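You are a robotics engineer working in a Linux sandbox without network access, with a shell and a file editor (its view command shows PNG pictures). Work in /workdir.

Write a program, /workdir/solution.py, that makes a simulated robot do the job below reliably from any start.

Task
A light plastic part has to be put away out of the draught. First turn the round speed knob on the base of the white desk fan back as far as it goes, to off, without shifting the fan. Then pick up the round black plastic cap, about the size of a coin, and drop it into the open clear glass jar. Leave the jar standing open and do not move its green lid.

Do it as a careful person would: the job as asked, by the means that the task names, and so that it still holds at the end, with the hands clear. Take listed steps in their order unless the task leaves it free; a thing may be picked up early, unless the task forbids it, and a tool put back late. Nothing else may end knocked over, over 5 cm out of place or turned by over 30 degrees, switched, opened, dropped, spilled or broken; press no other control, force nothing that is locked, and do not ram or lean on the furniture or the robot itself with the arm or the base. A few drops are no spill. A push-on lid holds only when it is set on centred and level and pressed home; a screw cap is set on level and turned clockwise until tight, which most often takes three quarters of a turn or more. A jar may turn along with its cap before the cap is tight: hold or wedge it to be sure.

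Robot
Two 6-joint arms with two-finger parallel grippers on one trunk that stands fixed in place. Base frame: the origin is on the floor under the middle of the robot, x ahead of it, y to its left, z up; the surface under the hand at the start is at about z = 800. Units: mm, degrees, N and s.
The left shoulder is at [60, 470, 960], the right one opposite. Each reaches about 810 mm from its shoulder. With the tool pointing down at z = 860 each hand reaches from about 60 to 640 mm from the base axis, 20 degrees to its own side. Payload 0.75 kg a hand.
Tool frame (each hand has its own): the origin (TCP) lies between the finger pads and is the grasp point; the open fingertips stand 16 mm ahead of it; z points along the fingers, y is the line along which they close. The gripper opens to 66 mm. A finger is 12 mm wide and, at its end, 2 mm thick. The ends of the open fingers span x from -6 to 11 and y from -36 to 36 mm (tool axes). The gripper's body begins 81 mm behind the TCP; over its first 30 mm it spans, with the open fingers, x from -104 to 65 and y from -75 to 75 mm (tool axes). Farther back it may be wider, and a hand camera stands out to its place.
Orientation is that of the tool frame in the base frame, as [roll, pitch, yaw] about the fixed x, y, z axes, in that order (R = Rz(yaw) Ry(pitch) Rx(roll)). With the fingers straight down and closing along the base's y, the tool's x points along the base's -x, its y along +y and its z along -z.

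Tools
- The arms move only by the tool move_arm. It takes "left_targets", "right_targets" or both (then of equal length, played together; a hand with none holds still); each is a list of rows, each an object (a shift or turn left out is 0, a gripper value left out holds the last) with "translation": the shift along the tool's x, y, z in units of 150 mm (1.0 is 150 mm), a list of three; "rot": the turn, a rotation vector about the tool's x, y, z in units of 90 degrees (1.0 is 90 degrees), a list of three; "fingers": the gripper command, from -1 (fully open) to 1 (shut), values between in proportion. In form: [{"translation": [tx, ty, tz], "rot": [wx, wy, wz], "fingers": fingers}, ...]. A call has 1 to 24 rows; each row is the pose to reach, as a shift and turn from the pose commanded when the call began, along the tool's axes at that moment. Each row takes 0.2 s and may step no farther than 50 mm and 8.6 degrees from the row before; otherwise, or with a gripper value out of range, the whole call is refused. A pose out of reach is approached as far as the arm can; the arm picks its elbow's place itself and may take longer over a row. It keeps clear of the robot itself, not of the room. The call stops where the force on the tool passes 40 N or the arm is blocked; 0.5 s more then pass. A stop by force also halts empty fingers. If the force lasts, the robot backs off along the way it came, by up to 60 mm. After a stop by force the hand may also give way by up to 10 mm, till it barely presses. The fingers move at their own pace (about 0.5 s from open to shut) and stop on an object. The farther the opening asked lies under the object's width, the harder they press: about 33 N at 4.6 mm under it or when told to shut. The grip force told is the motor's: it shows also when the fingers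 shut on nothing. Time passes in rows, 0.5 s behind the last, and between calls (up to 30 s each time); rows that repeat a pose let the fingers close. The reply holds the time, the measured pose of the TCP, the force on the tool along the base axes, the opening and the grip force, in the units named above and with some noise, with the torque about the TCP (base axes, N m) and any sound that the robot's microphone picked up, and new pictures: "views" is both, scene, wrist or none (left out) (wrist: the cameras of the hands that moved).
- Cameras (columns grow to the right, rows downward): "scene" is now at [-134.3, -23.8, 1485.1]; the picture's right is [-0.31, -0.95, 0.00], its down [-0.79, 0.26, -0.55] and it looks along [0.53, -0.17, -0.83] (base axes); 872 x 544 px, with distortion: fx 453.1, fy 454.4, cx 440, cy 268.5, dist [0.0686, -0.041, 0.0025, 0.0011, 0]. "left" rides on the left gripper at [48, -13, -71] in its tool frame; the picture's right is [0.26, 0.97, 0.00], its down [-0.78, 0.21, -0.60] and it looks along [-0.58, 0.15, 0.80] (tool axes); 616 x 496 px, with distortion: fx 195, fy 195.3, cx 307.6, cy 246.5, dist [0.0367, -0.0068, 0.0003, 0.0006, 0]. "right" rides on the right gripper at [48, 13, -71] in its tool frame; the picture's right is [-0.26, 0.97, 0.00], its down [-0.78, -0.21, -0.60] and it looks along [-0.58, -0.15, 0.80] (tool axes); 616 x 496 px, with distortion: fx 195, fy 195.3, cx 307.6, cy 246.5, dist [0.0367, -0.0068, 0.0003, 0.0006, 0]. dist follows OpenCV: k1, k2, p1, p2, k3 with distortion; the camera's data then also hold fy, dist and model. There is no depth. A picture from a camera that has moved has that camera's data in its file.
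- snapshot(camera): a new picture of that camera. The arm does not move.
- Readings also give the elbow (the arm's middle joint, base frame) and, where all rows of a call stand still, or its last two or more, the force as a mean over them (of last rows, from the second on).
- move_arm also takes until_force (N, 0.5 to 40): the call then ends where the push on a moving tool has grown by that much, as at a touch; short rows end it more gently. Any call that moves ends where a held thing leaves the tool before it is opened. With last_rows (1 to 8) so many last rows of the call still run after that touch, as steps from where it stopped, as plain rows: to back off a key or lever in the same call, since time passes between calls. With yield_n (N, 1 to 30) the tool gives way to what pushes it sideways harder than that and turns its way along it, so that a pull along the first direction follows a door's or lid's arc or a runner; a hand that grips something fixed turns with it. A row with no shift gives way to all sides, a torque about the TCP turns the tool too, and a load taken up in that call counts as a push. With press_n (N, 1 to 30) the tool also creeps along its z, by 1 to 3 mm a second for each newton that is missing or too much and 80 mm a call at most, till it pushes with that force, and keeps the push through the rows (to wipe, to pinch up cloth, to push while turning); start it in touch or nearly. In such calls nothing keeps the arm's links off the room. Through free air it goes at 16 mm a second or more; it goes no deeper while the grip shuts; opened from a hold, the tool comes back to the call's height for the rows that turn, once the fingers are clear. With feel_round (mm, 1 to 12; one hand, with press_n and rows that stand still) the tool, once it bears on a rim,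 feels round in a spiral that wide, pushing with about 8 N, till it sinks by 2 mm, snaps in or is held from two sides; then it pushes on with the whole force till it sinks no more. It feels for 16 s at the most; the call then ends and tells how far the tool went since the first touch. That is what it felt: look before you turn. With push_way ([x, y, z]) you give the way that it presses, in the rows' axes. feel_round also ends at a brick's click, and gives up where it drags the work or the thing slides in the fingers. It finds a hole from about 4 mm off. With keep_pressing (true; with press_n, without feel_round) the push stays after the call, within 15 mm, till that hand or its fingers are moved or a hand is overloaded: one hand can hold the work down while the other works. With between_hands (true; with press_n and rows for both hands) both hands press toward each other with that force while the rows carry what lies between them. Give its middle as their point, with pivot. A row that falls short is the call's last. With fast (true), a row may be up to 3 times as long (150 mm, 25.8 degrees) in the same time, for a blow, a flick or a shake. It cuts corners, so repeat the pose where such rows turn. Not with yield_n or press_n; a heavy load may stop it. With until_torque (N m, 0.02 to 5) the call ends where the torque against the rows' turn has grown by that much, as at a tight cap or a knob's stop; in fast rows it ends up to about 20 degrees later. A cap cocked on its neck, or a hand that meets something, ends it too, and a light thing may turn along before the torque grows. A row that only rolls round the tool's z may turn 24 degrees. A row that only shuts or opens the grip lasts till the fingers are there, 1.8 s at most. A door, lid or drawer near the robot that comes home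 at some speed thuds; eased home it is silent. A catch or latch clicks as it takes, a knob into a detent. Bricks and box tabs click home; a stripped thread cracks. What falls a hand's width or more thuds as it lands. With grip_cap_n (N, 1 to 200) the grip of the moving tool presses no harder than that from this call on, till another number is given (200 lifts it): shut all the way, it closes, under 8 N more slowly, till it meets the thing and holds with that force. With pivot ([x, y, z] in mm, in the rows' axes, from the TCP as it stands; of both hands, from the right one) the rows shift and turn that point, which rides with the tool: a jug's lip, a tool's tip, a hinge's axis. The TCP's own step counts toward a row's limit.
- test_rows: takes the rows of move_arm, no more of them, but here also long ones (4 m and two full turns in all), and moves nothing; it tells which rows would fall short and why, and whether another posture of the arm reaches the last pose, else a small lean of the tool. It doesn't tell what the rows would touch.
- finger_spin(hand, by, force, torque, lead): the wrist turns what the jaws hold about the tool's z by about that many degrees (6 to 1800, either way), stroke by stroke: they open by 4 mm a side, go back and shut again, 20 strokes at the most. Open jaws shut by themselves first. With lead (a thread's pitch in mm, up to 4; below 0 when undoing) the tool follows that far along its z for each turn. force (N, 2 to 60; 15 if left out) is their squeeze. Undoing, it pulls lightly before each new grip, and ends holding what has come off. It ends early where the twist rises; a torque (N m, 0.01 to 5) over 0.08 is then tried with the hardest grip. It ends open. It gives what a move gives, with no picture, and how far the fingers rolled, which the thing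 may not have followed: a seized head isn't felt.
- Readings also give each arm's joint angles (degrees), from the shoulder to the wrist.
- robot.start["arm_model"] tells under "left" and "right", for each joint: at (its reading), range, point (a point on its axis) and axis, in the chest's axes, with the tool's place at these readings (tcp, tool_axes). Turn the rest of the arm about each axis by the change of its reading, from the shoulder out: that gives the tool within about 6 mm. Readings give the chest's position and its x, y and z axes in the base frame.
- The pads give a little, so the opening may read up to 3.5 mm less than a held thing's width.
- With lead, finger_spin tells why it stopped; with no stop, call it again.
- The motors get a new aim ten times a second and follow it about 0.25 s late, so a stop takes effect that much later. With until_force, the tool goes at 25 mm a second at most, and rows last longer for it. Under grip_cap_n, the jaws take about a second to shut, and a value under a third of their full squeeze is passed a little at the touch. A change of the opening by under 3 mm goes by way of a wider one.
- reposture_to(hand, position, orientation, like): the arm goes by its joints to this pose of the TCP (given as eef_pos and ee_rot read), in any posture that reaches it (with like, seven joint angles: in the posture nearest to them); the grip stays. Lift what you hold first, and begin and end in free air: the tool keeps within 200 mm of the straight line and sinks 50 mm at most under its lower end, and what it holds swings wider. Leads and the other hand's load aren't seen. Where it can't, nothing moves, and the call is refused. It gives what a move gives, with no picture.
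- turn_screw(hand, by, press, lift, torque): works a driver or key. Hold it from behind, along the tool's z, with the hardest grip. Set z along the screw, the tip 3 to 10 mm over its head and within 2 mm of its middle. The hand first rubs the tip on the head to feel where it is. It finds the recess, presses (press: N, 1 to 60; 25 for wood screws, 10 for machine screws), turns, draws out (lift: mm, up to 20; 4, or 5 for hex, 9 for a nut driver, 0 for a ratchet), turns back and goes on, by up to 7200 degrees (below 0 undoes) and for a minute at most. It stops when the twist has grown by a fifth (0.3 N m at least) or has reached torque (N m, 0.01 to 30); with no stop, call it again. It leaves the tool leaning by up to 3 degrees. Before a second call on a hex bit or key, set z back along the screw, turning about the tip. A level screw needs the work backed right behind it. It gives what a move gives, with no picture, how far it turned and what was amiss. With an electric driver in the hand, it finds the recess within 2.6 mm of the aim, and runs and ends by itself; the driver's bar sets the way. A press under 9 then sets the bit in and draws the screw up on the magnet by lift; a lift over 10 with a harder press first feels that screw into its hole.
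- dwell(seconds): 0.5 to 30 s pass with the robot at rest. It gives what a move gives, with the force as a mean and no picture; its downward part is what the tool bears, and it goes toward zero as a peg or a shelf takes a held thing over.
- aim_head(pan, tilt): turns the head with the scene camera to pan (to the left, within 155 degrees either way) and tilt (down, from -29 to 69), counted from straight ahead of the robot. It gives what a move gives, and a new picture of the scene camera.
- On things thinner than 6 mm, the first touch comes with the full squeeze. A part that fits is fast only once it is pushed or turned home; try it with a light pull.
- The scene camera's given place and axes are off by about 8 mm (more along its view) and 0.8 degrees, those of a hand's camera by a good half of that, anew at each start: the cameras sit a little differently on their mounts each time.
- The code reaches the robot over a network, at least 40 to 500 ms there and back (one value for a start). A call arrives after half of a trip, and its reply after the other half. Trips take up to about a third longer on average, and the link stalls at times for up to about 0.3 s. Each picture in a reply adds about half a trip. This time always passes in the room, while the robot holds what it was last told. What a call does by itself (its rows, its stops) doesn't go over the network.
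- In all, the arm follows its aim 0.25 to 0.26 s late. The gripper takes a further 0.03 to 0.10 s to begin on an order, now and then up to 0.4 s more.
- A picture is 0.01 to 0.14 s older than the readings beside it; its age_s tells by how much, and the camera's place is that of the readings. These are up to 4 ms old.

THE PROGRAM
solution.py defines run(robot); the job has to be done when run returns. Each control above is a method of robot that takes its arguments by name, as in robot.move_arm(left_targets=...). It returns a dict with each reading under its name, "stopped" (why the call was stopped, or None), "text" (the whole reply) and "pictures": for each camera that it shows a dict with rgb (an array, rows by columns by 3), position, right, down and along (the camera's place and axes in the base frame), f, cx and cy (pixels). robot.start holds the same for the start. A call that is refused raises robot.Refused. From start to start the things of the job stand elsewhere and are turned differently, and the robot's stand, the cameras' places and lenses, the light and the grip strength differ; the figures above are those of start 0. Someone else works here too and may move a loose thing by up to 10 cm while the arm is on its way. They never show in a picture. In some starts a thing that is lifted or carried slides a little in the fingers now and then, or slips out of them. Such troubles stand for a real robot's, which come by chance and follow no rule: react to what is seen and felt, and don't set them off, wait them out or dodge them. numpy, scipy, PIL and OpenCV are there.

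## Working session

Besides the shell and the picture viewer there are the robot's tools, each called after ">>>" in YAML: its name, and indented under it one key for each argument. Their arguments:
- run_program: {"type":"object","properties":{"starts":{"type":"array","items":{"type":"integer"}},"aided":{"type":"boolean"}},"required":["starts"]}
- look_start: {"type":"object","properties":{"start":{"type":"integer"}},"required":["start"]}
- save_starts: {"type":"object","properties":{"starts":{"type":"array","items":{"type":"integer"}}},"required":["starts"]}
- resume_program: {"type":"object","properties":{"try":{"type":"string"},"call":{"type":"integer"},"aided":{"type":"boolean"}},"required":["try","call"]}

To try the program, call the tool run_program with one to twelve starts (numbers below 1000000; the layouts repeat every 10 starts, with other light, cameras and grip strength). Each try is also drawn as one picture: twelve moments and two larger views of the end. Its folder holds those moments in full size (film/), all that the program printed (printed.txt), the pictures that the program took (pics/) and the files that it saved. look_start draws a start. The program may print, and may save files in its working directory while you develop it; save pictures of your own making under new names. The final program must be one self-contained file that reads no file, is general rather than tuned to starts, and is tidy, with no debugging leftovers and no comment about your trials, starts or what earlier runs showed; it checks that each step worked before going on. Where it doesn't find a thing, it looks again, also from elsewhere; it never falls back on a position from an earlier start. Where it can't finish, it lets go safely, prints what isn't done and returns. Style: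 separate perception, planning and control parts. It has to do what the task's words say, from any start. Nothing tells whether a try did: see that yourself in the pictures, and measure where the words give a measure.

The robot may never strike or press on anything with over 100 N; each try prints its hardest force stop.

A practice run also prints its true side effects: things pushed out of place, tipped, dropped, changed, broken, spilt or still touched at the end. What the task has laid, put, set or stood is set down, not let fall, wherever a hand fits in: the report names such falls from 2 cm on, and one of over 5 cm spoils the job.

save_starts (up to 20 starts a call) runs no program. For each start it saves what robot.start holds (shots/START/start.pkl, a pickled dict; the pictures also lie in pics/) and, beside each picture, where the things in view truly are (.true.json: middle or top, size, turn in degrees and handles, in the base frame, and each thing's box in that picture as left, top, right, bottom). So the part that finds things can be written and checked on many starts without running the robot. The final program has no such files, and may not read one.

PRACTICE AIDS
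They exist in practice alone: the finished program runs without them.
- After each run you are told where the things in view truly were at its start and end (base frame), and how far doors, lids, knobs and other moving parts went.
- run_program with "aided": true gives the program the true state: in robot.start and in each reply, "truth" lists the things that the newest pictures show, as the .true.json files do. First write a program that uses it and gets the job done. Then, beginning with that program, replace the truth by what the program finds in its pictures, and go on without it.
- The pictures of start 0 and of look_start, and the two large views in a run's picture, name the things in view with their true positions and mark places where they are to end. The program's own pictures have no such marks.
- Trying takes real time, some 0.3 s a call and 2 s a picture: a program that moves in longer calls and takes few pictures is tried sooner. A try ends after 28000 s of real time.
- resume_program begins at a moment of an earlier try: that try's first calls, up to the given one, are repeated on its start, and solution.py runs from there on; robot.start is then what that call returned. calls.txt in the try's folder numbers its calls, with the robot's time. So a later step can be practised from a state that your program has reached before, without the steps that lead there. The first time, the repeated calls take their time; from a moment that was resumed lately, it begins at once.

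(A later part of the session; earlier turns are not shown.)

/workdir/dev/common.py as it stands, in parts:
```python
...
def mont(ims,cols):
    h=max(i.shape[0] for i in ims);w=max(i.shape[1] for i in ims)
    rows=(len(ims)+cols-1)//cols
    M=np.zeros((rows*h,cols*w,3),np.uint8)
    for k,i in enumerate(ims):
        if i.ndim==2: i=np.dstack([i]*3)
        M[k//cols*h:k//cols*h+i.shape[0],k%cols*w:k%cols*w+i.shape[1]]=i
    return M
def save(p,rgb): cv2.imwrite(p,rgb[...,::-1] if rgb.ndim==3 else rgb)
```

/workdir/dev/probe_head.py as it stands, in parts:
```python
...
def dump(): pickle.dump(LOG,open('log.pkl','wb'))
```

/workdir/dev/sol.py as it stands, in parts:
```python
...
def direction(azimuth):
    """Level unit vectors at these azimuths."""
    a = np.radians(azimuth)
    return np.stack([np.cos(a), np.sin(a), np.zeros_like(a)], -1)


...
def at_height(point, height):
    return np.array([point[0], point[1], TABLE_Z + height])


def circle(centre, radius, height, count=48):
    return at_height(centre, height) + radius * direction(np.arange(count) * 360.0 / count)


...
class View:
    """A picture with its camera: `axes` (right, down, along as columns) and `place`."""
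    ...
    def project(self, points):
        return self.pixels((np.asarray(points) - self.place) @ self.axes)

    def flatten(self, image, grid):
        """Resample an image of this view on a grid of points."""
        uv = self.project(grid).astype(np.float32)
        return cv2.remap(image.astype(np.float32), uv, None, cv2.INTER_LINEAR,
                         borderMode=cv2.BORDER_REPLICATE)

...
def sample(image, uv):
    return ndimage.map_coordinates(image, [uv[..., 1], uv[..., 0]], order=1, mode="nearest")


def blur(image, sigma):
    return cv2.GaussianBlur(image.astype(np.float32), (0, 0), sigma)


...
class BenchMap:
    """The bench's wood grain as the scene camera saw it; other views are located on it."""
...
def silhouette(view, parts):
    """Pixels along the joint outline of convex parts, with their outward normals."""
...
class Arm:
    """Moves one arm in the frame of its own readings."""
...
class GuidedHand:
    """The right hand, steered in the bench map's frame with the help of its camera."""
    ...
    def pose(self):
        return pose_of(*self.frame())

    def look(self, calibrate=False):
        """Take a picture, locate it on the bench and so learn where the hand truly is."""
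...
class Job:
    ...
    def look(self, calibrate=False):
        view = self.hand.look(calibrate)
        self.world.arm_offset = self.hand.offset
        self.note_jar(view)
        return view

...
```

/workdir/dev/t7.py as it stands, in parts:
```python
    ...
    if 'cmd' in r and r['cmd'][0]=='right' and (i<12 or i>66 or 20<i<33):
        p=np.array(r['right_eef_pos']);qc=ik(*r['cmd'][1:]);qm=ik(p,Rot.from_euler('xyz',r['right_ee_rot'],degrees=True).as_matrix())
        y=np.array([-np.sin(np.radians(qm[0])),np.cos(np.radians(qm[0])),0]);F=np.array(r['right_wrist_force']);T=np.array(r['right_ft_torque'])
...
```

```bash
cd /workdir/dev && cat p2.py
```

```text
# ======================================================================================
# Planning
#
# A pose of the hand is (x, y, z, yaw, lean): the point between the fingertips, the
# azimuth of the hand's bracket side (tool -x), and how far the hand leans from upright
# toward that side.  The fingers always close along a level line.
# ======================================================================================

POSE_SCALE = np.array([1.0, 1.0, 1.0, 2.0, 3.0])    # mm that the hand's body moves per unit
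ROOMY = 35.0                                        # more clearance than this gains nothing
KNOB_OPENING, CAP_OPENING = 50.0, 44.0
STROKE = 32.0                                       # the longest turn of the knob in one grip


def make_pose(tip, yaw, lean):
    yaw, lean = np.broadcast_arrays(yaw, lean)
    tip = np.broadcast_to(tip, yaw.shape + (3,))
    return np.concatenate([tip, yaw[..., None], lean[..., None]], -1).astype(float)


def raised(pose, height):
    return pose + np.array([0, 0, height, 0, 0])


def tool_axes(poses):
    side, lean = direction(poses[..., 3]), np.radians(poses[..., 4:])
    x = UP * np.sin(lean) - side * np.cos(lean)
    z = -UP * np.cos(lean) - side * np.sin(lean)
    return np.stack([x, np.cross(z, x), z], -1)


def pose_of(tip, axes):
    """The nearest pose to a hand's true place, its yaw within the wrist's range."""
    arm = azimuth_of(tip - SHOULDER)
    yaw = arm + wrap(azimuth_of(axes[:, 1]) - 90 - arm)
    return make_pose(tip, yaw, np.degrees(np.arctan2(axes[2, 0], -axes[2, 2])))


def pose_distance(a, b):
    return np.linalg.norm((a - b) * POSE_SCALE, axis=-1)


def arm_posture(tips, axes):
    """Elbow, wrist, and by how much the arm would be beyond its comfortable range."""
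    reach = tips - axes @ (TIP + [0, 0, HAND_LENGTH]) - SHOULDER
    length = np.linalg.norm(reach, axis=-1)
    out = direction(azimuth_of(reach))
    cosine = (UPPER_ARM ** 2 + length ** 2 - FOREARM ** 2) / (2 * UPPER_ARM * length)
    rise = (np.arcsin(reach[..., 2] / length) + np.arccos(np.clip(cosine, -1, 1)))[..., None]
    elbow = UPPER_ARM * (out * np.cos(rise) + UP * np.sin(rise))
    fore, across = (reach - elbow) / FOREARM, np.cross(UP, out)
    hand = np.stack([fore, across, np.cross(fore, across)], -2) @ axes
    roll = np.degrees(np.arctan2(hand[..., 1, 2], -hand[..., 2, 2]))
    bend = np.degrees(np.arccos(np.clip(hand[..., 0, 2], -1, 1)))
    twist = np.degrees(np.arctan2(hand[..., 0, 1], -hand[..., 0, 0]))
    beyond = (length - 592, 250 - length, np.abs(roll) - 110, bend - 119, 18 - bend,
              np.abs(twist) - 155)
    return SHOULDER + elbow, SHOULDER + reach, sum(np.maximum(b, 0) for b in beyond)


def hand_spheres(opening):
    """Spheres (x, y, z from the tip point, radius) that cover the hand."""
    spheres = [(53, 14, -78, 12), (-50, 0, -122, 18),                    # camera, bracket's stem
               (0, 0, -122, 36), (0, 0, -160, 34), (0, 0, -200, 38)]     # motor, wrist
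    for side in (-1, 1):
        inner = opening / 2
        spheres += [(3 + x, side * (inner + y), z, r) for x, y, z, r in (    # finger
            (-2.5, 2.5, 13.5, 2.5), (2.5, 2.5, 13.5, 2.5), (0, 3, 4, 7), (0, 6, -10, 11),
            (0, 10, -28, 16), (0, 13, -50, 24))]
        spheres += [(x, side * y, -84, 13) for x, y in (                     # rail
            (-24, 10), (24, 10), (-21, 28), (21, 28), (-17, 46), (17, 46), (-12, 64), (12, 64))]
        spheres += [(x, side * 11, z, 13) for x, z in (                      # bracket
            (-99, -109), (-103, -116), (-79, -119), (-83, -126))]
    return np.array(spheres, float) - np.append(TIP, 0)


class Revolved:
    """Signed distance to a solid of revolution, given its outline as (radius, along) pairs."""

    SPAN = 400

    def __init__(self, outline):
        solid = np.zeros((2 * self.SPAN, self.SPAN), np.uint8)
        cv2.fillPoly(solid, [np.array(outline, np.int32) + [0, self.SPAN]], 1)
        self.table = (ndimage.distance_transform_edt(1 - solid)
                      - ndimage.distance_transform_edt(solid))

    def distance(self, offsets, axis):
        along = offsets @ axis
        radius = np.sqrt(np.maximum(np.sum(offsets ** 2, -1) - along ** 2, 0))
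        return sample(self.table, np.stack([radius, along + self.SPAN], -1))


class World:
    """What is known to stand on the bench, and how the arm fits among it."""

    FAN_AXIS_HEIGHT = 265.0
    CLUTTER_HEIGHT = 18.0
    DECK_FRONT, DECK_Z = 205.0, 835.0       # the robot's own deck

    def __init__(self, fan, jar, clutter):
        self.fan, self.jar, self.clutter = fan, jar, clutter
        self.arm_offset = np.zeros(3)       # true places less the arm's readings
        self.fan_head = Revolved([(0, 20), (60, 18), (100, 12), (113, 5), (126, -8), (135, -27),
                                  (122, -60), (100, -77), (110, -130), (55, -182), (0, -182)])
        self.fan_foot = Revolved([(0, 0), (105, 0), (105, 13), (95, 21), (32, 38), (22, 60),
                                  (22, 230), (0, 230)])
        self.fan_knob = Revolved([(0, 0), (36, 0), (36, 36), (16, 36), (16, 62), (0, 62)])
        self.jar_body = Revolved([(0, 0), (JAR_RADIUS, 0), (JAR_RADIUS, 66), (26, JAR_HEIGHT),
                                  (0, JAR_HEIGHT)])

    def _distance(self, points):
        ahead, knob = direction(self.fan.heading), at_height(self.fan.knob, 0)
        grid, gaps = self.clutter
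        cells = (points[..., :2] - grid[0, 0, :2]) / (grid[1, 1, :2] - grid[0, 0, :2])
        over_clutter = points[..., 2] - TABLE_Z - self.CLUTTER_HEIGHT
        distances = [
            self.fan_head.distance(points - knob - self.FAN_AXIS_HEIGHT * UP, ahead),
            self.fan_foot.distance(points - knob + KNOB_OFFSET * ahead, UP),
            self.fan_knob.distance(points - knob, UP),
            np.hypot(sample(gaps, cells[..., ::-1]), np.maximum(over_clutter, 0)),
            np.maximum(points[..., 0] - self.DECK_FRONT, points[..., 2] - self.DECK_Z)]
        if self.jar is not None:
            distances.append(self.jar_body.distance(points - at_height(self.jar, 0), UP))
        return np.minimum.reduce(distances)

    def assess(self, poses, opening):
        """Per pose: the clearance of the fingers, that of the rest, and the arm's strain."""
        axes, spheres = tool_axes(poses), hand_spheres(opening)
        elbow, wrist, strain = arm_posture(poses[..., :3] - self.arm_offset, axes)
        forearm = np.linspace(wrist, elbow, 9, axis=-2)[..., 1:, :] + self.arm_offset
        hand = poses[..., None, :3] + spheres[:, :3] @ np.swapaxes(axes, -1, -2)
        points = np.concatenate([hand, forearm], -2)
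        radii = np.append(spheres[:, 3], [36, 36, 28, 24, 24, 30, 40, 45])
        finger = np.append(spheres[:, 2] > -50, np.zeros(8, bool))
        floor = np.where(finger, TABLE_Z - 12, TABLE_Z + CAP_HEIGHT)
        gaps = np.minimum(self._distance(points), points[..., 2] - floor) - radii
        return gaps[..., finger].min(-1), gaps[..., ~finger].min(-1), strain

    def clearance(self, poses, opening):
        fingers, body, _ = self.assess(poses, opening)
        return np.minimum(fingers, body)


def plan_path(world, start, goal, opening):
    """Poses from start to goal whose straight legs gain clearance soon after either end."""
    ends = np.array([start, goal])
    end_fingers, end_body, end_strain = world.assess(ends, opening)

    def judge(paths):
        poses = np.linspace(paths[:, :-1], paths[:, 1:], 14, axis=2).reshape(len(paths), -1, 5)
        fingers, body, strain = world.assess(poses, opening)
        away = pose_distance(poses[..., None, :], ends)
        lack, loss = 0.0, 0.0
        for gap, end_gap in ((fingers, end_fingers), (body, end_body)):
            lack = lack + np.maximum(np.minimum((end_gap + 0.2 * away).min(-1), ROOMY) - gap, 0)
            loss = loss + np.maximum(np.minimum((end_gap + 0.1 * away).min(-1) - 3, 6) - gap, 0)
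        loss = loss + np.maximum(strain - end_strain.max() - 2, 0)
        length = pose_distance(paths[:, :-1], paths[:, 1:]).sum(-1)
        return length + 8 * lack.max(-1) + 20 * lack.mean(-1) + 200 * loss.max(-1), lack, loss

    best = np.linspace(start, goal, 5)
    cost, lack, loss = judge(best[None])
    if lack.max() < 3 and loss.max() == 0:
        return ends
    random = np.random.default_rng(0)
    scale = max(pose_distance(start, goal) / 4, 30)
    for _ in range(3):
        paths = best[None]
        for spread in np.geomspace(scale, 3, 18):
            trials = paths[random.integers(len(paths), size=60)]
            noise = random.normal(size=(60, 3, 5)) * (random.random((60, 3, 1)) < 0.5)
            trials[:, 1:-1] += spread * (noise + random.normal(size=(60, 1, 5))) / 2 / POSE_SCALE
            paths = np.concatenate([paths, trials])
            paths = paths[np.argsort(judge(paths)[0])[:6]]
        best = paths[0]
        if judge(best[None])[2].max() < 1:
            return best
        scale *= 1.5
    raise NotDone("there is no free way for the hand")


def knob_pose(fan, yaw, lean, back=0.0):
    """The fingers round the knob, their tips a little past its axis, or drawn back from it."""
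    pose = make_pose(at_height(fan.knob, 50.5), yaw, lean)
    pose[..., :3] += tool_axes(pose)[..., 2] * (8.0 - back)
    return pose


def plan_strokes(world):
    """Yaw at the start of a stroke, its length and the lean: the hand must fit under the cage."""
    yaws, leans = world.fan.heading + np.arange(-40.0, 81.0, 2.0), np.arange(46.0, 61.0)
    poses = knob_pose(world.fan, yaws[:, None], leans[None, :])
    _, body, strain = world.assess(poses, KNOB_OPENING)
    for length, needed in ((STROKE, 8.0), (24.0, 6.0), (16.0, 2.0)):
        window = int(length / 2) + 1
        room = np.lib.stride_tricks.sliding_window_view(body - 5 * strain, window, axis=0)
        score = room.min(-1) + 0.1 * room.mean(-1)
        i, j = np.unravel_index(score.argmax(), score.shape)
        if room[i, j].min() >= needed:
            return yaws[i], length, leans[j]
    raise NotDone("the hand does not fit to the fan's knob")


def choose_pose(world, poses, opening, heights, now):
    """Of candidate poses, the roomiest and most upright one that can be come down to."""
    fingers, body, strain = world.assess(np.array([raised(poses, h) for h in heights]), opening)
    room = np.minimum(np.minimum(fingers + 12, body).min(0), ROOMY)
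    score = (np.minimum(room, 20) + 0.3 * room - 0.25 * np.abs(poses[:, 4])
             - 0.02 * np.abs(poses[:, 3] - now[3]) - 5 * strain.max(0))
    best = np.argmax(score)
    if min(fingers[:, best].min(), body[:, best].min()) < 0 or strain[:, best].max() > 5:
        raise NotDone("the hand cannot get to where it has to be")
    return poses[best]


def orientations_at(point):
    yaws, leans = np.meshgrid(np.arange(-150.0, 151.0, 7.5), np.arange(-45.0, 36.0, 5.0))
    return azimuth_of(point - SHOULDER) + yaws.ravel(), leans.ravel()


def grasp_pose(cap, yaw, lean):
    """The fingertips either side of the cap, their lowest corner just off the bench."""
    sine = np.sin(np.radians(lean))[..., None]
    return make_pose(at_height(cap, 2.0) + 5 * np.abs(sine) * UP - 5 * sine * direction(yaw),
                     yaw, lean)


def release_pose(jar, held, yaw, lean):
    """The cap, held at `held` in tool axes from the tip point, in the middle of the mouth."""
    pose = make_pose(at_height(jar, JAR_HEIGHT + 4.0), yaw, lean)
    pose[..., :3] -= tool_axes(pose) @ held
    return pose


def viewpoints(world):
    """Poses high over the bench in front of the fan from which the hand camera may search."""
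    spots = (((330, 170, 230), 20, 0), ((350, 290, 200), 60, -15), ((400, 200, 190), 150, 0),
             ((300, 80, 200), 130, 0), ((380, 300, 190), -20, -15), ((260, 250, 200), -60, 0))
    poses = np.array([make_pose([world.fan.knob[0] - 480 + x, world.fan.knob[1] + y, TABLE_Z + z],
                                yaw, lean) for (x, y, z), yaw, lean in spots])
    fingers, body, strain = world.assess(poses, FULL_OPENING)
    return poses[(np.minimum(fingers, body) > 30) & (strain == 0)]
```

```bash
cd /workdir/dev && cat p3.py; cat t10.py; cat common.py
```

```text
# ======================================================================================
# Control
# ======================================================================================

class Blocked(Exception):
    """A move ended early."""


class Arm:
    """Moves one arm in the frame of its own readings."""

    MOST_ROWS = 23

    def __init__(self, robot, side):
        self.robot, self.side, self.reply = robot, side, robot.start
        self.aim = self.reading()

    def reading(self):
        """The TCP's place and axes."""
        angles = self.reply[f"{self.side}_ee_rot"]
        return (np.array(self.reply[f"{self.side}_eef_pos"], float),
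                Rotation.from_euler("xyz", angles, degrees=True).as_matrix())

    @property
    def opening(self):
        return float(self.reply[f"{self.side}_grip_width"])

    def _send(self, frames, opening=None, **options):
        place, axes = self.aim
        rows = [{"translation": ((p - place) @ axes / 150).tolist(),
                 "rot": (turn_vector(axes.T @ a) / 90).tolist()} for p, a in frames]
        if opening is not None:
            rows[0]["fingers"] = float(np.clip(1 - 2 * opening / FULL_OPENING, -1, 1))
        self.reply = self.robot.move_arm(**{f"{self.side}_targets": rows}, **options)
        self.aim = frames[-1]
        if self.reply["stopped"] or "out of reach" in self.reply["text"]:
            self.aim = self.reading()
            raise Blocked(self.reply["stopped"] or "a pose was out of reach")

    def follow(self, frames, step=30.0, opening=None):
        """Go through (place, axes) frames on straight legs, `step` mm a row at the most."""
        rows = []
        for (place, axes), (to_place, to_axes) in zip([self.aim] + frames, frames):
            turn = turn_vector(axes.T @ to_axes)
            count = int(max(np.linalg.norm(to_place - place), 4 * np.linalg.norm(turn)) / step) + 1
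            rows += [(place + (to_place - place) * part, axes @ turn_matrix(turn * part))
                     for part in np.arange(1, count + 1) / count]
        for first in range(0, len(rows), self.MOST_ROWS):
            self._send(rows[first:first + self.MOST_ROWS], opening)

    def trim(self, tip, tolerance):
        """Lead the command on until the joints' friction lets the fingertips arrive."""
        for _ in range(6):
            place, axes = self.reading()
            miss = tip - place - axes @ TIP
            if np.linalg.norm(miss) < tolerance or np.linalg.norm(self.aim[0] + miss - place) > 35:
                return
            self._send([(self.aim[0] + np.clip(miss, -8, 8), self.aim[1])])

    def set_fingers(self, opening, **options):
        self._send([self.aim], opening, **options)

    def picture(self):
        self._send([self.aim], views="wrist")
        return self.reply["pictures"][self.side]


class GuidedHand:
    """The right hand, steered in the bench map's frame with the help of its camera."""

    def __init__(self, arm, bench):
        self.arm, self.bench = arm, bench
        self.offset, self.twist = np.zeros(3), np.eye(3)    # from the readings to the truth
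        self.mount = HAND_CAMERA - TIP
        self.finger_views = []
        self.map_levelled = False
        self.located = False

    def frame(self):
        """The true tip point and tool axes."""
        place, axes = self.arm.reading()
        return place + axes @ TIP + self.offset, self.twist @ axes

    def pose(self):
        return pose_of(*self.frame())

    def look(self, calibrate=False):
        """Take a picture, locate it on the bench and so learn where the hand truly is."""
        view = View(self.arm.picture())
        read_place, read_axes = self.arm.reading()
        mount_axes = read_axes.T @ view.axes
        if calibrate:
            self.finger_views = self.finger_views[-4:] + [(view, self.arm.opening)]
            self.mount = measure_mount(self.finger_views, mount_axes)
        hide_fingers(view, self.arm.opening, self.mount, mount_axes)
        tip, axes = self.frame()
        view.place, view.axes = tip + axes @ self.mount, axes @ mount_axes
        self.located = self.bench.locate(view, level_map=not self.map_levelled)
        if self.located:
            self.map_levelled = True
            axes = view.axes @ mount_axes.T
            self.twist = axes @ read_axes.T
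            self.offset = view.place - axes @ self.mount - read_place - read_axes @ TIP
        return view

    def _command(self, pose):
        axes = self.twist.T @ tool_axes(pose)
        return pose[:3] - self.offset - axes @ TIP, axes

    def move(self, poses, step=30.0, tolerance=None, opening=None):
        """Go through the poses, and with `tolerance` see that the last is truly reached."""
        self.arm.follow([self._command(pose) for pose in poses], step, opening)
        if tolerance:
            self.arm.trim(poses[-1][:3] - self.offset, tolerance)


class Job:
    """The steps of the task, each checked before the next."""

    KNOB_GRIP, CAP_GRIP = 7.0, 20.0     # N; the fingers slip on the knob before the fan turns
    OVERRUN = 10.0                      # how far the fingers go on past the knob's stop

    def __init__(self, robot):
        self.robot = robot
        self.left, self.arm = Arm(robot, "left"), Arm(robot, "right")
        self.hand = self.world = None
        self.to_do = ["the fan is not turned off", "the cap is not in the jar"]

    def run(self):
        self.clear_the_view()
        self.survey()
        self.persist(self.switch_fan_off, 3)
        self.to_do.pop(0)
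        self.persist(self.put_cap_away, 6)
        self.to_do.pop(0)
        self.withdraw()

    def persist(self, step, attempts):
        for left in reversed(range(attempts)):
            try:
                return step()
            except (Blocked, NotDone) as trouble:
                if not left:
                    raise
                print(f"Trying again: {trouble}.")

    # ---- getting about ----------------------------------------------------------------

    def clear_the_view(self):
        """Draw both hands back, above the tall things, to their own sides."""
        upright = tool_axes(make_pose(np.zeros(3), 0, 0))
        place = self.left.reading()[0]
        if place[1] < 400:
            self.left.follow([(np.array([240, place[1] + 30, 1150]), upright),
                              (np.array([240, 470, 1170]), upright)], 40)
        place = self.arm.reading()[0]
        self.arm.follow([(np.array([210, place[1], min(place[2], 1150)]), upright),
                         (np.array([200, -400, 1100]), upright)], 32, FULL_OPENING)

    def survey(self):
        """Map the bench, find the fan and the jar, and measure the hand's own errors."""
        for pan, tilt in ((-10, 52), (-30, 48), (15, 48), (-10, 35)):
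            self.robot.aim_head(pan=pan, tilt=tilt)
            scene = View(self.robot.snapshot(camera="scene")["pictures"]["scene"])
            fan = find_fan(scene)
            if fan is not None:
                break
        else:
            raise NotDone("the fan is not to be seen")
        self.hand = GuidedHand(self.arm, BenchMap(scene))
        self.world = World(fan, find_jar(scene), find_clutter(scene))
        for pose in viewpoints(self.world):
            self.travel(pose, guided=False)
            self.hand.look(calibrate=True)
            if self.hand.located:
                break
        else:
            raise NotDone("the hand camera does not recognise the bench")
        self.world = World(find_fan(scene) or fan, find_jar(scene), find_clutter(scene))
        self.world.arm_offset = self.hand.offset

    def note_jar(self, view):
        jar = find_jar(view)
        if jar is not None:
            self.world.jar = jar
        return jar

    def look(self, calibrate=False):
        view = self.hand.look(calibrate)
        self.world.arm_offset = self.hand.offset
        self.note_jar(view)
        return view

    def look_from_head(self):
        view = View(self.robot.snapshot(camera="scene")["pictures"]["scene"])
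        view.place, view.axes = self.hand.bench.scene.place, self.hand.bench.scene.axes
        self.note_jar(view)
        return view

    def travel(self, goal, guided=True, tolerance=None):
        """Go to a pose round the obstacles; the tighter the way, the more often look."""
        opening = self.arm.opening
        path = plan_path(self.world, self.hand.pose(), goal, opening)
        poses = np.vstack([np.linspace(a, b, int(pose_distance(a, b) / 22) + 2)[1:]
                           for a, b in zip(path, path[1:])])
        while len(poses):
            room = self.world.clearance(poses, opening)
            drift = 0.08 * pose_distance(poses, self.hand.pose())
            unsure = np.flatnonzero(drift > np.maximum(room - 6, 3)) if guided else []
            count = max(unsure[0], 1) if len(unsure) else len(poses)
            leg, poses = poses[:count], poses[count:]
            self.hand.move(leg, 30 if room[:count].min() > 20 else 12,
                           3.0 if len(poses) else tolerance)
            if len(poses):
                jar = self.world.jar
                self.look()
                if jar is not None and level_distance(jar, self.world.jar) > 10:
                    return self.travel(goal, guided, tolerance)

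    def withdraw(self):
        """Bring the hand up and clear of everything."""
        poses = viewpoints(self.world)
        self.travel(poses[np.argmin(pose_distance(poses, self.hand.pose()))])

    # ---- the fan ----------------------------------------------------------------------

    def read_knob(self, reach=8.0, calibrate=False):
        """Look at the knob, note its place and tell how far it is from off."""
        fan = self.world.fan
        for wider in (1, 2):
            found = measure_knob(self.look(calibrate), fan.knob, reach * wider)
            if found:
                fan.knob = found[0]
                return fan.angle_to_off(found[1])
        raise NotDone("the fan's knob is not to be seen")

    def centre_on_knob(self, yaw, lean):
        for _ in range(4):
            self.hand.move([knob_pose(self.world.fan, yaw, lean)], 10, tolerance=0.7)
            angle = self.read_knob()
            tip, axes = self.hand.frame()
            miss = np.abs((knob_pose(self.world.fan, yaw, lean)[:3] - tip) @ axes)
            if np.all(miss < [1.8, 1.0, 1.8]):
                break
        if miss.max() > 4:
            raise NotDone("the fingers do not come to lie round the knob")
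        return angle

    def swing_round_knob(self, yaw, to_yaw, lean):
        yaws = np.linspace(yaw, to_yaw, int(abs(to_yaw - yaw) / 4) + 2)[1:]
        self.hand.move(knob_pose(self.world.fan, yaws, lean), 20)

    def switch_fan_off(self):
        """Turn the knob anticlockwise in short strokes till it stays behind at its stop."""
        self.arm.set_fingers(KNOB_OPENING)
        fan = self.world.fan
        yaw, stroke, lean = plan_strokes(self.world)
        self.travel(knob_pose(fan, yaw + stroke / 2, lean, back=22))
        self.read_knob(reach=15, calibrate=True)
        yaw, stroke, lean = plan_strokes(self.world)
        self.travel(knob_pose(fan, yaw, lean, back=4), guided=False)
        for _ in range(int(130 / stroke) + 3):
            before = self.centre_on_knob(yaw, lean)
            turn = min(stroke, max(before, 0) + self.OVERRUN)
            self.arm.set_fingers(0, grip_cap_n=self.KNOB_GRIP)
            gripped = 25 < self.arm.opening < 36
            if gripped:
                self.swing_round_knob(yaw, yaw + turn, lean)
            self.arm.set_fingers(KNOB_OPENING)
            if not gripped:
                raise NotDone("the fingers did not shut on the knob")
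            after = self.read_knob()
            if after < 6 and turn - (before - after) > self.OVERRUN / 2:
                return
            self.swing_round_knob(yaw + turn, yaw, lean)
        raise NotDone("the knob does not go to its stop")

    # ---- the cap ----------------------------------------------------------------------

    def spot_cap(self, view):
        return find_cap(view, self.world)

    def search_cap(self):
        for pose in viewpoints(self.world):
            self.travel(pose)
            cap = self.spot_cap(self.look(calibrate=True))
            if cap is None:
                cap = self.spot_cap(self.look_from_head())
            if cap is not None:
                return cap
        raise NotDone("the cap is not to be seen")

    def pick_cap(self, cap):
        """Come down on the cap by stages, looking at each; tell where it lies in the fingers."""
        heights = (100.0, 35.0, 10.0, 0.0)
        self.arm.set_fingers(CAP_OPENING)
        pose = choose_pose(self.world, grasp_pose(cap, *orientations_at(cap)), CAP_OPENING,
                           (0, 30, 60, 100), self.hand.pose())
        for height in heights + (0.0, 0.0):
            goal = raised(grasp_pose(cap, *pose[3:]), height)
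            if height == heights[0]:
                self.travel(goal)
            else:
                self.hand.move([goal], 12, tolerance=1.0 if height < 20 else None)
            expected, cap = cap, self.spot_cap(self.look())
            if cap is None or level_distance(cap, expected) > 15:
                raise NotDone("the cap is not where it was seen")
            tip, axes = self.hand.frame()
            if np.all(np.abs(grasp_pose(cap, *pose[3:])[:3] - tip) < 1.6):
                break
        self.arm.set_fingers(0, grip_cap_n=self.CAP_GRIP)
        tip, axes = self.hand.frame()
        self.hand.move([raised(self.hand.pose(), 30)], 12)
        self.check_hold()
        return (at_height(cap, CAP_HEIGHT / 2) - tip) @ axes * [1, 0, 1]

    def check_hold(self):
        if not 5 < self.arm.opening < 23:
            self.arm.set_fingers(CAP_OPENING)
            raise NotDone("the cap is not in the fingers")

    def drop_cap(self, held):
        self.look_from_head()
        jar = self.world.jar
        pose = choose_pose(self.world, release_pose(jar, held, *orientations_at(jar)),
                           self.arm.opening, (8, 40), self.hand.pose())
        self.travel(raised(pose, 35))
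        for height in (10.0, 0.0, None):
            expected, jar = jar, self.note_jar(self.look())
            self.check_hold()
            if jar is None or level_distance(jar, expected) > 15:
                raise NotDone("the jar is not where it was seen")
            if height is not None:
                self.hand.move([raised(release_pose(jar, held, *pose[3:]), height)], 12, 1.5)
        self.arm.set_fingers(30)
        self.hand.move([raised(self.hand.pose(), 35)], 15)

    def put_cap_away(self):
        self.drop_cap(self.pick_cap(self.search_cap()))
        self.arm.set_fingers(FULL_OPENING)
        self.look()


def run(robot):
    job = Job(robot)
    try:
        job.run()
    except (NotDone, Blocked, robot.Refused) as trouble:
        print(f"Not done, because {trouble}: {' and '.join(job.to_do)}.")
    else:
        print("Done: the fan is off and the cap lies in the jar.")
import sol,time,pickle
from sol import *
from common import start,truth,save,mont
np.set_printoptions(suppress=True,precision=1,linewidth=200)
L=pickle.load(open('../runs/004_start0/log.pkl','rb'))
sc=View(L[5]['pictures']['scene']);B=BenchMap(sc)
class A:
    side='right';reading=Arm.reading;opening=Arm.opening
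    def picture(s): return s.reply['pictures']['right']
a=A();h=GuidedHand(a,B);a.reply=L[8];t=time.time();v=h.look(True);print(time.time()-t,h.mount+TIP,h.offset,turn_vector(h.twist))
fan=find_fan(sc);print(fan,find_jar(sc),find_jar(v));ims=[]
for i in (10,12,15,23,31,41,49,59,67):
    a.reply=L[i];t=time.time();v=h.look(i==15);t1=time.time();k=measure_knob(v,fan.knob,15)
    print(i,h.offset,turn_vector(h.twist),k and (k[0],round(fan.angle_to_off(k[1]),1)),[(t['centre'],t['now']) for t in L[i]['truth'] if 'dial' in t['name']],round(t1-t,1),round(time.time()-t1,1))
    if i in(15,31,49,67):
        c=v.project(k[0]);M=np.array([[5,0,225-5*c[0]],[0,5,250-5*c[1]]]);o=cv2.warpAffine(v.rgb,M,(450,450),flags=2).clip(0,255).astype(np.uint8)
        for p in silhouette(v,knob_parts(*k))[0]: cv2.circle(o,tuple((p*5+M[:,2]).round().astype(int)),1,(255,0,0),-1)
        for r in (0,6,13): cv2.circle(o,tuple((v.project(at_height(k[0],KNOB_FIN[3])+r*direction(k[1]))*5+M[:,2]).round().astype(int)),2,(255,0,0),-1)
        ims.append(o)
save('/tmp/m.png',mont(ims,4))
import json,glob,pickle,numpy as np,cv2
def truth(s):
    seen={}
    for c in ['scene','left','right']:
        j=json.load(open(f'/workdir/shots/{s}/pics/000_{c}.true.json'))
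        for t in j['things']:
            n=t['name']
            if n=='lid' and t['size'][0]!=54: n='lid2'
            seen[n]=t
    return seen
def start(s): return pickle.load(open(f'/workdir/shots/{s}/start.pkl','rb'))
def mont(ims,cols):
    h=max(i.shape[0] for i in ims);w=max(i.shape[1] for i in ims)
    rows=(len(ims)+cols-1)//cols
    M=np.zeros((rows*h,cols*w,3),np.uint8)
    for k,i in enumerate(ims):
        if i.ndim==2: i=np.dstack([i]*3)
        M[k//cols*h:k//cols*h+i.shape[0],k%cols*w:k%cols*w+i.shape[1]]=i
    return M
def save(p,rgb): cv2.imwrite(p,rgb[...,::-1] if rgb.ndim==3 else rgb)
```

```bash
cd /workdir/dev && cat > t11.py <<'E'
import sol,time,pickle
from sol import *
from common import start,truth,save,mont
np.set_printoptions(suppress=True,precision=1,linewidth=200)
L=pickle.load(open('../runs/004_start0/log.pkl','rb'))
sc=View(L[5]['pictures']['scene']);B=BenchMap(sc)
class A:
    side='right';reading=Arm.reading;opening=Arm.opening
    def picture(s): return s.reply['pictures']['right']
a=A();h=GuidedHand(a,B);a.reply=L[8];v=h.look(True)
out=[]
for i,r in enumerate(L):
    if i<8 or 'right' not in r.get('pictures',{}) or 'right_eef_pos' not in r: continue
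    a.reply=r;v=h.look(i==15)
    T=[(t['centre'],t['now']) for t in r['truth'] if 'dial' in t['name']]
    print(i,h.located,a.opening,h.pose(),T)
    out.append((i,v,T,a.opening))
pickle.dump((sc,out),open('views4.pkl','wb'))
ims=[]
for i,v,T,op in out:
    if not T: continue
    k=np.array([484.3,-257,848]);c=v.project(k);M=np.array([[4,0,160-4*c[0]],[0,4,170-4*c[1]]]);o=cv2.warpAffine(v.rgb,M,(320,320),flags=2).clip(0,255).astype(np.uint8)
    cv2.putText(o,f'{i} {T[0][1]}',(5,15),0,.5,(255,0,0),1)
    ims.append(o)
save('/tmp/m.png',mont(ims,5))
E
python t11.py
```

```text
8 True 66.0 [ 333.6  -62.2 1007.2  111.2    0.6] [([480.0, -260.0, 847.0], 80.0)]
10 True 66.0 [ 463.9 -208.2  929.   108.5   38.4] [([480.0, -260.0, 847.0], 80.0)]
12 True 49.9 [ 473.4 -235.8  865.2  104.3   54.1] [([480.0, -260.0, 847.0], 80.0)]
15 True 49.9 [ 475.8 -249.3  854.1  100.5   54.3] [([480.0, -260.0, 847.0], 80.0)]
20 True 49.9 [ 476.5 -266.6  840.    92.4   54.2] [([480.0, -260.0, 847.0], 80.0)]
23 True 49.9 [ 476.6 -264.4  842.3   92.1   54.6] [([480.0, -260.0, 847.0], 80.0)]
25 True 31.1 [ 481.  -265.   843.5   92.3   54.8] [([476.0, -260.0, 847.0], 84.1)]
26 True 31.1 [ 482.8 -264.8  843.4  102.2   55.8] [([476.0, -260.0, 847.0], 73.9)]
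27 True 31.1 [ 483.7 -264.5  843.3  112.1   55.6] [([476.0, -260.0, 847.0], 63.9)]
28 True 31.1 [ 484.9 -264.   843.3  122.5   55.2] [([476.0, -260.0, 847.0], 53.7)]
29 True 31.1 [ 485.9 -263.2  843.1  131.4   55.6] [([476.0, -260.0, 847.0], 44.6)]
31 True 49.0 [ 484.6 -263.4  841.7  131.6   55.2] [([476.0, -260.0, 847.0], 44.5)]
35 True 49.0 [ 473.5 -264.1  844.8   92.6   53.3] [([476.0, -260.0, 847.0], 44.5)]
41 True 49.0 [ 476.8 -265.1  840.7   92.2   54.8] [([476.0, -260.0, 847.0], 44.5)]
43 True 30.8 [ 480.4 -269.7  840.    92.1   55.1] [([476.0, -260.0, 847.0], 58.0)]
44 True 30.8 [ 482.7 -269.4  840.1  101.3   56.1] [([476.0, -260.0, 847.0], 48.7)]
45 True 30.8 [ 484.8 -269.6  839.9  111.8   55.5] [([476.0, -260.0, 847.0], 38.5)]
46 True 30.8 [ 486.4 -268.   840.2  122.2   55.2] [([476.0, -260.0, 847.0], 27.9)]
47 True 30.8 [ 486.8 -266.4  840.1  132.    54.9] [([475.0, -260.0, 847.0], 18.2)]
49 True 49.9 [ 482.3 -265.5  839.9  132.2   54.8] [([474.0, -260.0, 847.0], 18.1)]
53 True 49.9 [ 473.5 -264.2  845.2   92.8   53.2] [([474.0, -260.0, 847.0], 18.1)]
59 True 49.9 [ 476.4 -265.2  840.7   92.4   54.8] [([474.0, -260.0, 847.0], 18.1)]
61 True 31.3 [ 478.5 -267.1  841.1   92.5   55.1] [([474.0, -260.0, 847.0], 21.7)]
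62 True 31.3 [ 480.2 -266.8  841.2  101.3   55.8] [([474.0, -260.0, 847.0], 12.7)]
63 True 31.3 [ 481.8 -267.2  841.4  111.9   55.6] [([474.0, -260.0, 847.0], 2.2)]
64 True 31.1 [ 483.9 -267.7  840.7  121.7   55. ] [([474.0, -260.0, 847.0], -0.0)]
65 True 31.3 [ 485.3 -265.8  840.   131.1   55.4] [([474.0, -260.0, 847.0], -0.0)]
67 True 49.0 [ 484.8 -264.8  839.8  131.5   55.4] [([474.0, -260.0, 847.0], 0.0)]
70 True 49.0 [ 452.9 -203.5  914.7  110.6   39.2] [([474.0, -260.0, 847.0], 0.0)]
```

View /tmp/m.png

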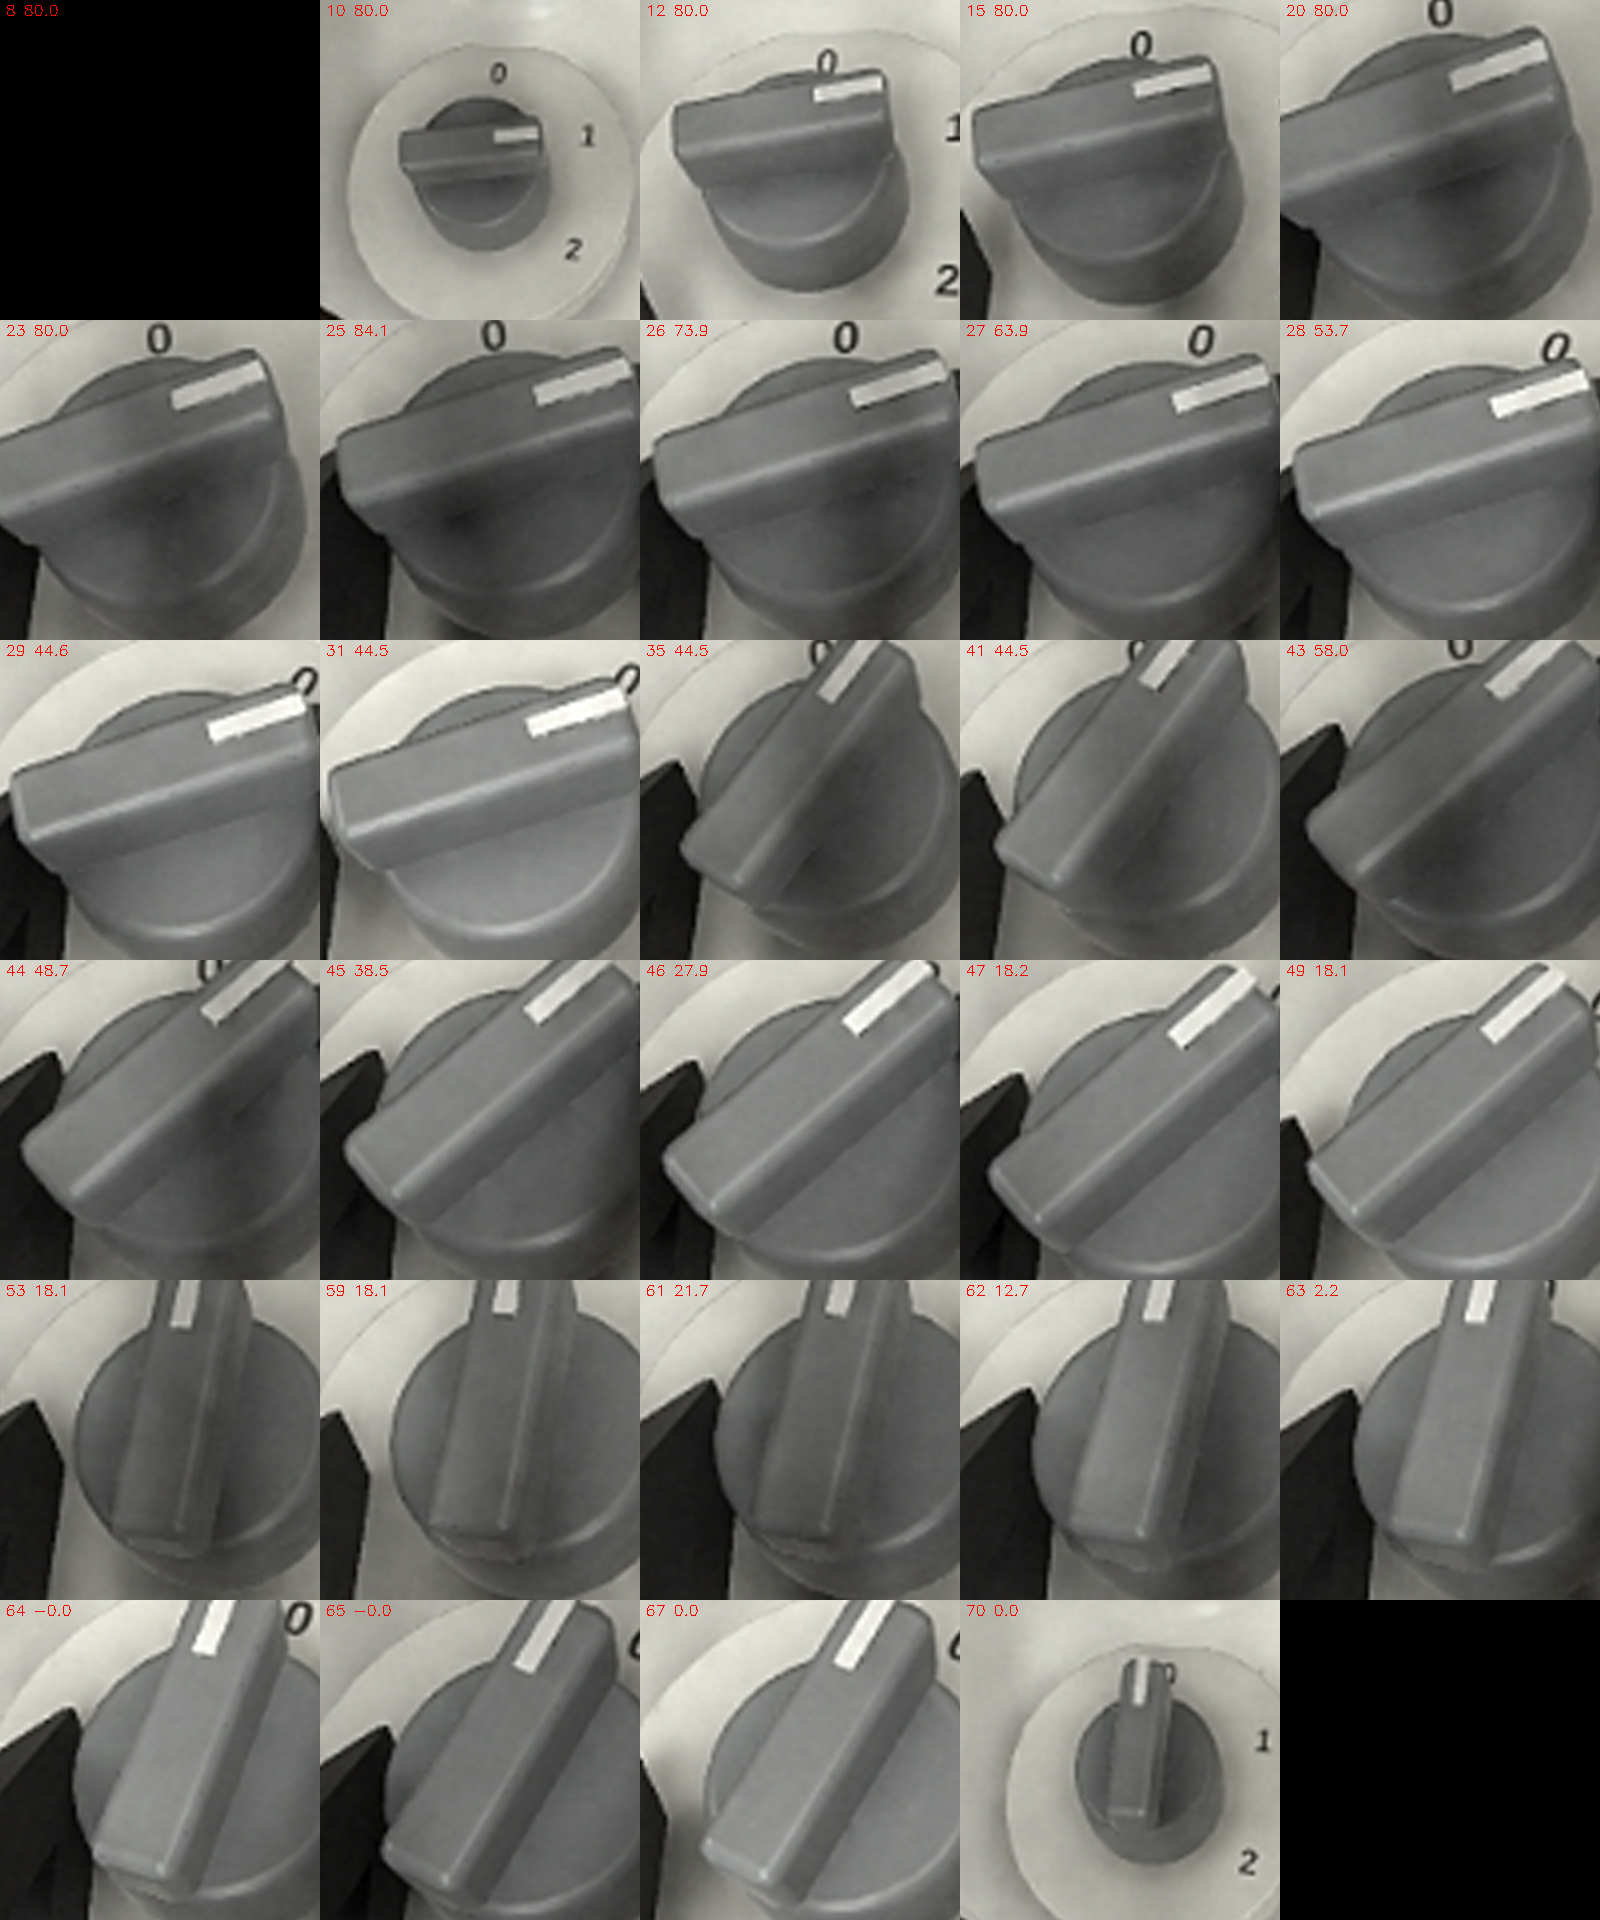

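```bash
cd /workdir/dev && cat > t12.py <<'E'
import sol,time,pickle
from sol import *
from common import start,truth,save,mont
np.set_printoptions(suppress=True,precision=2,linewidth=200)
sc,V=pickle.load(open('views4.pkl','rb'))
V=[x for x in V if x[0] in (10,12,15,20,23,31,35,41,49,53,59,67,70)]
def parts(p,xy,ptr):
    r0,r1,h1,L,W,top,h0=p
    body=np.vstack([circle(xy,r0,h0),circle(xy,r1,h1)])
    fin=[at_height(xy,h)+a*direction(ptr)+b*direction(ptr+90) for a in(-L,L) for b in(-W,W) for h in (h1,top)]
    return [body,np.array(fin)]
p=np.array([15.5,14.7,50,14.5,4,60,36.]);grp={10:0,12:0,15:0,20:0,23:0,31:1,35:1,41:1,49:2,53:2,59:2,67:2,70:2}
xy=np.array([[484.3,-257],[480,-257],[478.5,-257]]);d=np.zeros((len(V),2));hd=0
for it,R in enumerate((6,4,3,2,2)):
    E=[]
    for n,(i,v,T,op) in enumerate(V):
        tone=blur(np.log(v.rgb.mean(-1)+30),0.8)
        P,N=silhouette(v,parts(p,xy[grp[i]]+d[n],270+hd-T[0][1]))
        s=np.arange(-R,R+.01,.1)
        Q=P[:,None]+s[None,:,None]*N[:,None]
        g=sample(tone,Q+N[:,None])-sample(tone,Q-N[:,None])
        b=g.argmax(1);q=Q[np.arange(len(P)),b]
        ok=(g.max(1)>0.08)&(sample(v.free,q)>.5)
        E.append(q[ok])
    def res(x):
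        pp=x[:7];XY=x[7:13].reshape(3,2);h=x[13];D=x[14:].reshape(-1,2);o=[D.ravel()*6,[(pp[6]-36)*5]]
        for n,(i,v,T,op) in enumerate(V):
            H=[cv2.convexHull((v.project(a)*100).astype(np.float32)) for a in parts(pp,XY[grp[i]]+D[n],270+h-T[0][1])]
            o.append([max(cv2.pointPolygonTest(hh,(q[0]*100,q[1]*100),True) for hh in H)/100 for q in E[n]])
        return np.concatenate(o)
    x0=np.r_[p,xy.ravel(),hd,d.ravel()]
    def jac(x):
        r=res(x);return np.array([(res(x+0.05*e)-r)/0.05 for e in np.eye(len(x))]).T
    r=least_squares(res,x0,jac,loss='soft_l1',f_scale=.5,max_nfev=8);x=r.x
    p=x[:7];xy=x[7:13].reshape(3,2);hd=x[13];d=x[14:].reshape(-1,2)
    print(p,xy.ravel(),hd,np.median(abs(r.fun)))
print(d.T)
# stripe: flatten at several heights
ims=[]
for n,(i,v,T,op) in enumerate(V):
    c=xy[grp[i]]+d[n];a=270+hd-T[0][1]
    s=np.arange(-20,20,.125);G=at_height(c,p[5]+.5)+s[None,:,None]*direction(a)-s[:,None,None]*direction(a+90)
    o=v.flatten(v.rgb,G).clip(0,255).astype(np.uint8).copy();o[160,::4]=(255,0,0);o[::4,160]=(255,0,0);o[::4,200]=(255,0,0);o[::4,280]=(255,0,0)
    ims.append(o)
save('/tmp/m.png',mont(ims,5))
E
python t12.py
```

```text
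[16.15 15.39 51.33 15.72  2.43 60.51 36.06] [ 484.69 -257.52  480.99 -257.56  478.92 -257.53] -2.6991259904599425 0.4799321921075904
[16.14 15.41 50.39 15.3   1.88 62.46 36.  ] [ 484.62 -257.66  481.05 -257.61  478.9  -257.51] -7.771202576983016 0.2794447190596246
[16.11 15.43 50.35 15.12  1.83 62.69 36.03] [ 484.6  -257.6   481.05 -257.59  478.91 -257.48] -8.511731208134377 0.2651972185895343
[16.1  15.39 50.42 15.12  1.78 62.77 36.03] [ 484.59 -257.59  481.02 -257.6   478.91 -257.48] -8.4595431464212 0.25256139489551627
[16.11 15.4  50.41 15.13  1.78 62.76 36.02] [ 484.59 -257.6   481.03 -257.59  478.91 -257.47] -8.461586085238924 0.2643566465480426
[[ 0.05  0.19  0.04 -0.25 -0.17  0.14 -0.04 -0.04  0.32  0.11  0.   -0.14 -0.33]
 [ 0.12 -0.12 -0.01 -0.01  0.02 -0.14  0.03  0.06 -0.07 -0.03  0.01  0.04  0.05]]
```

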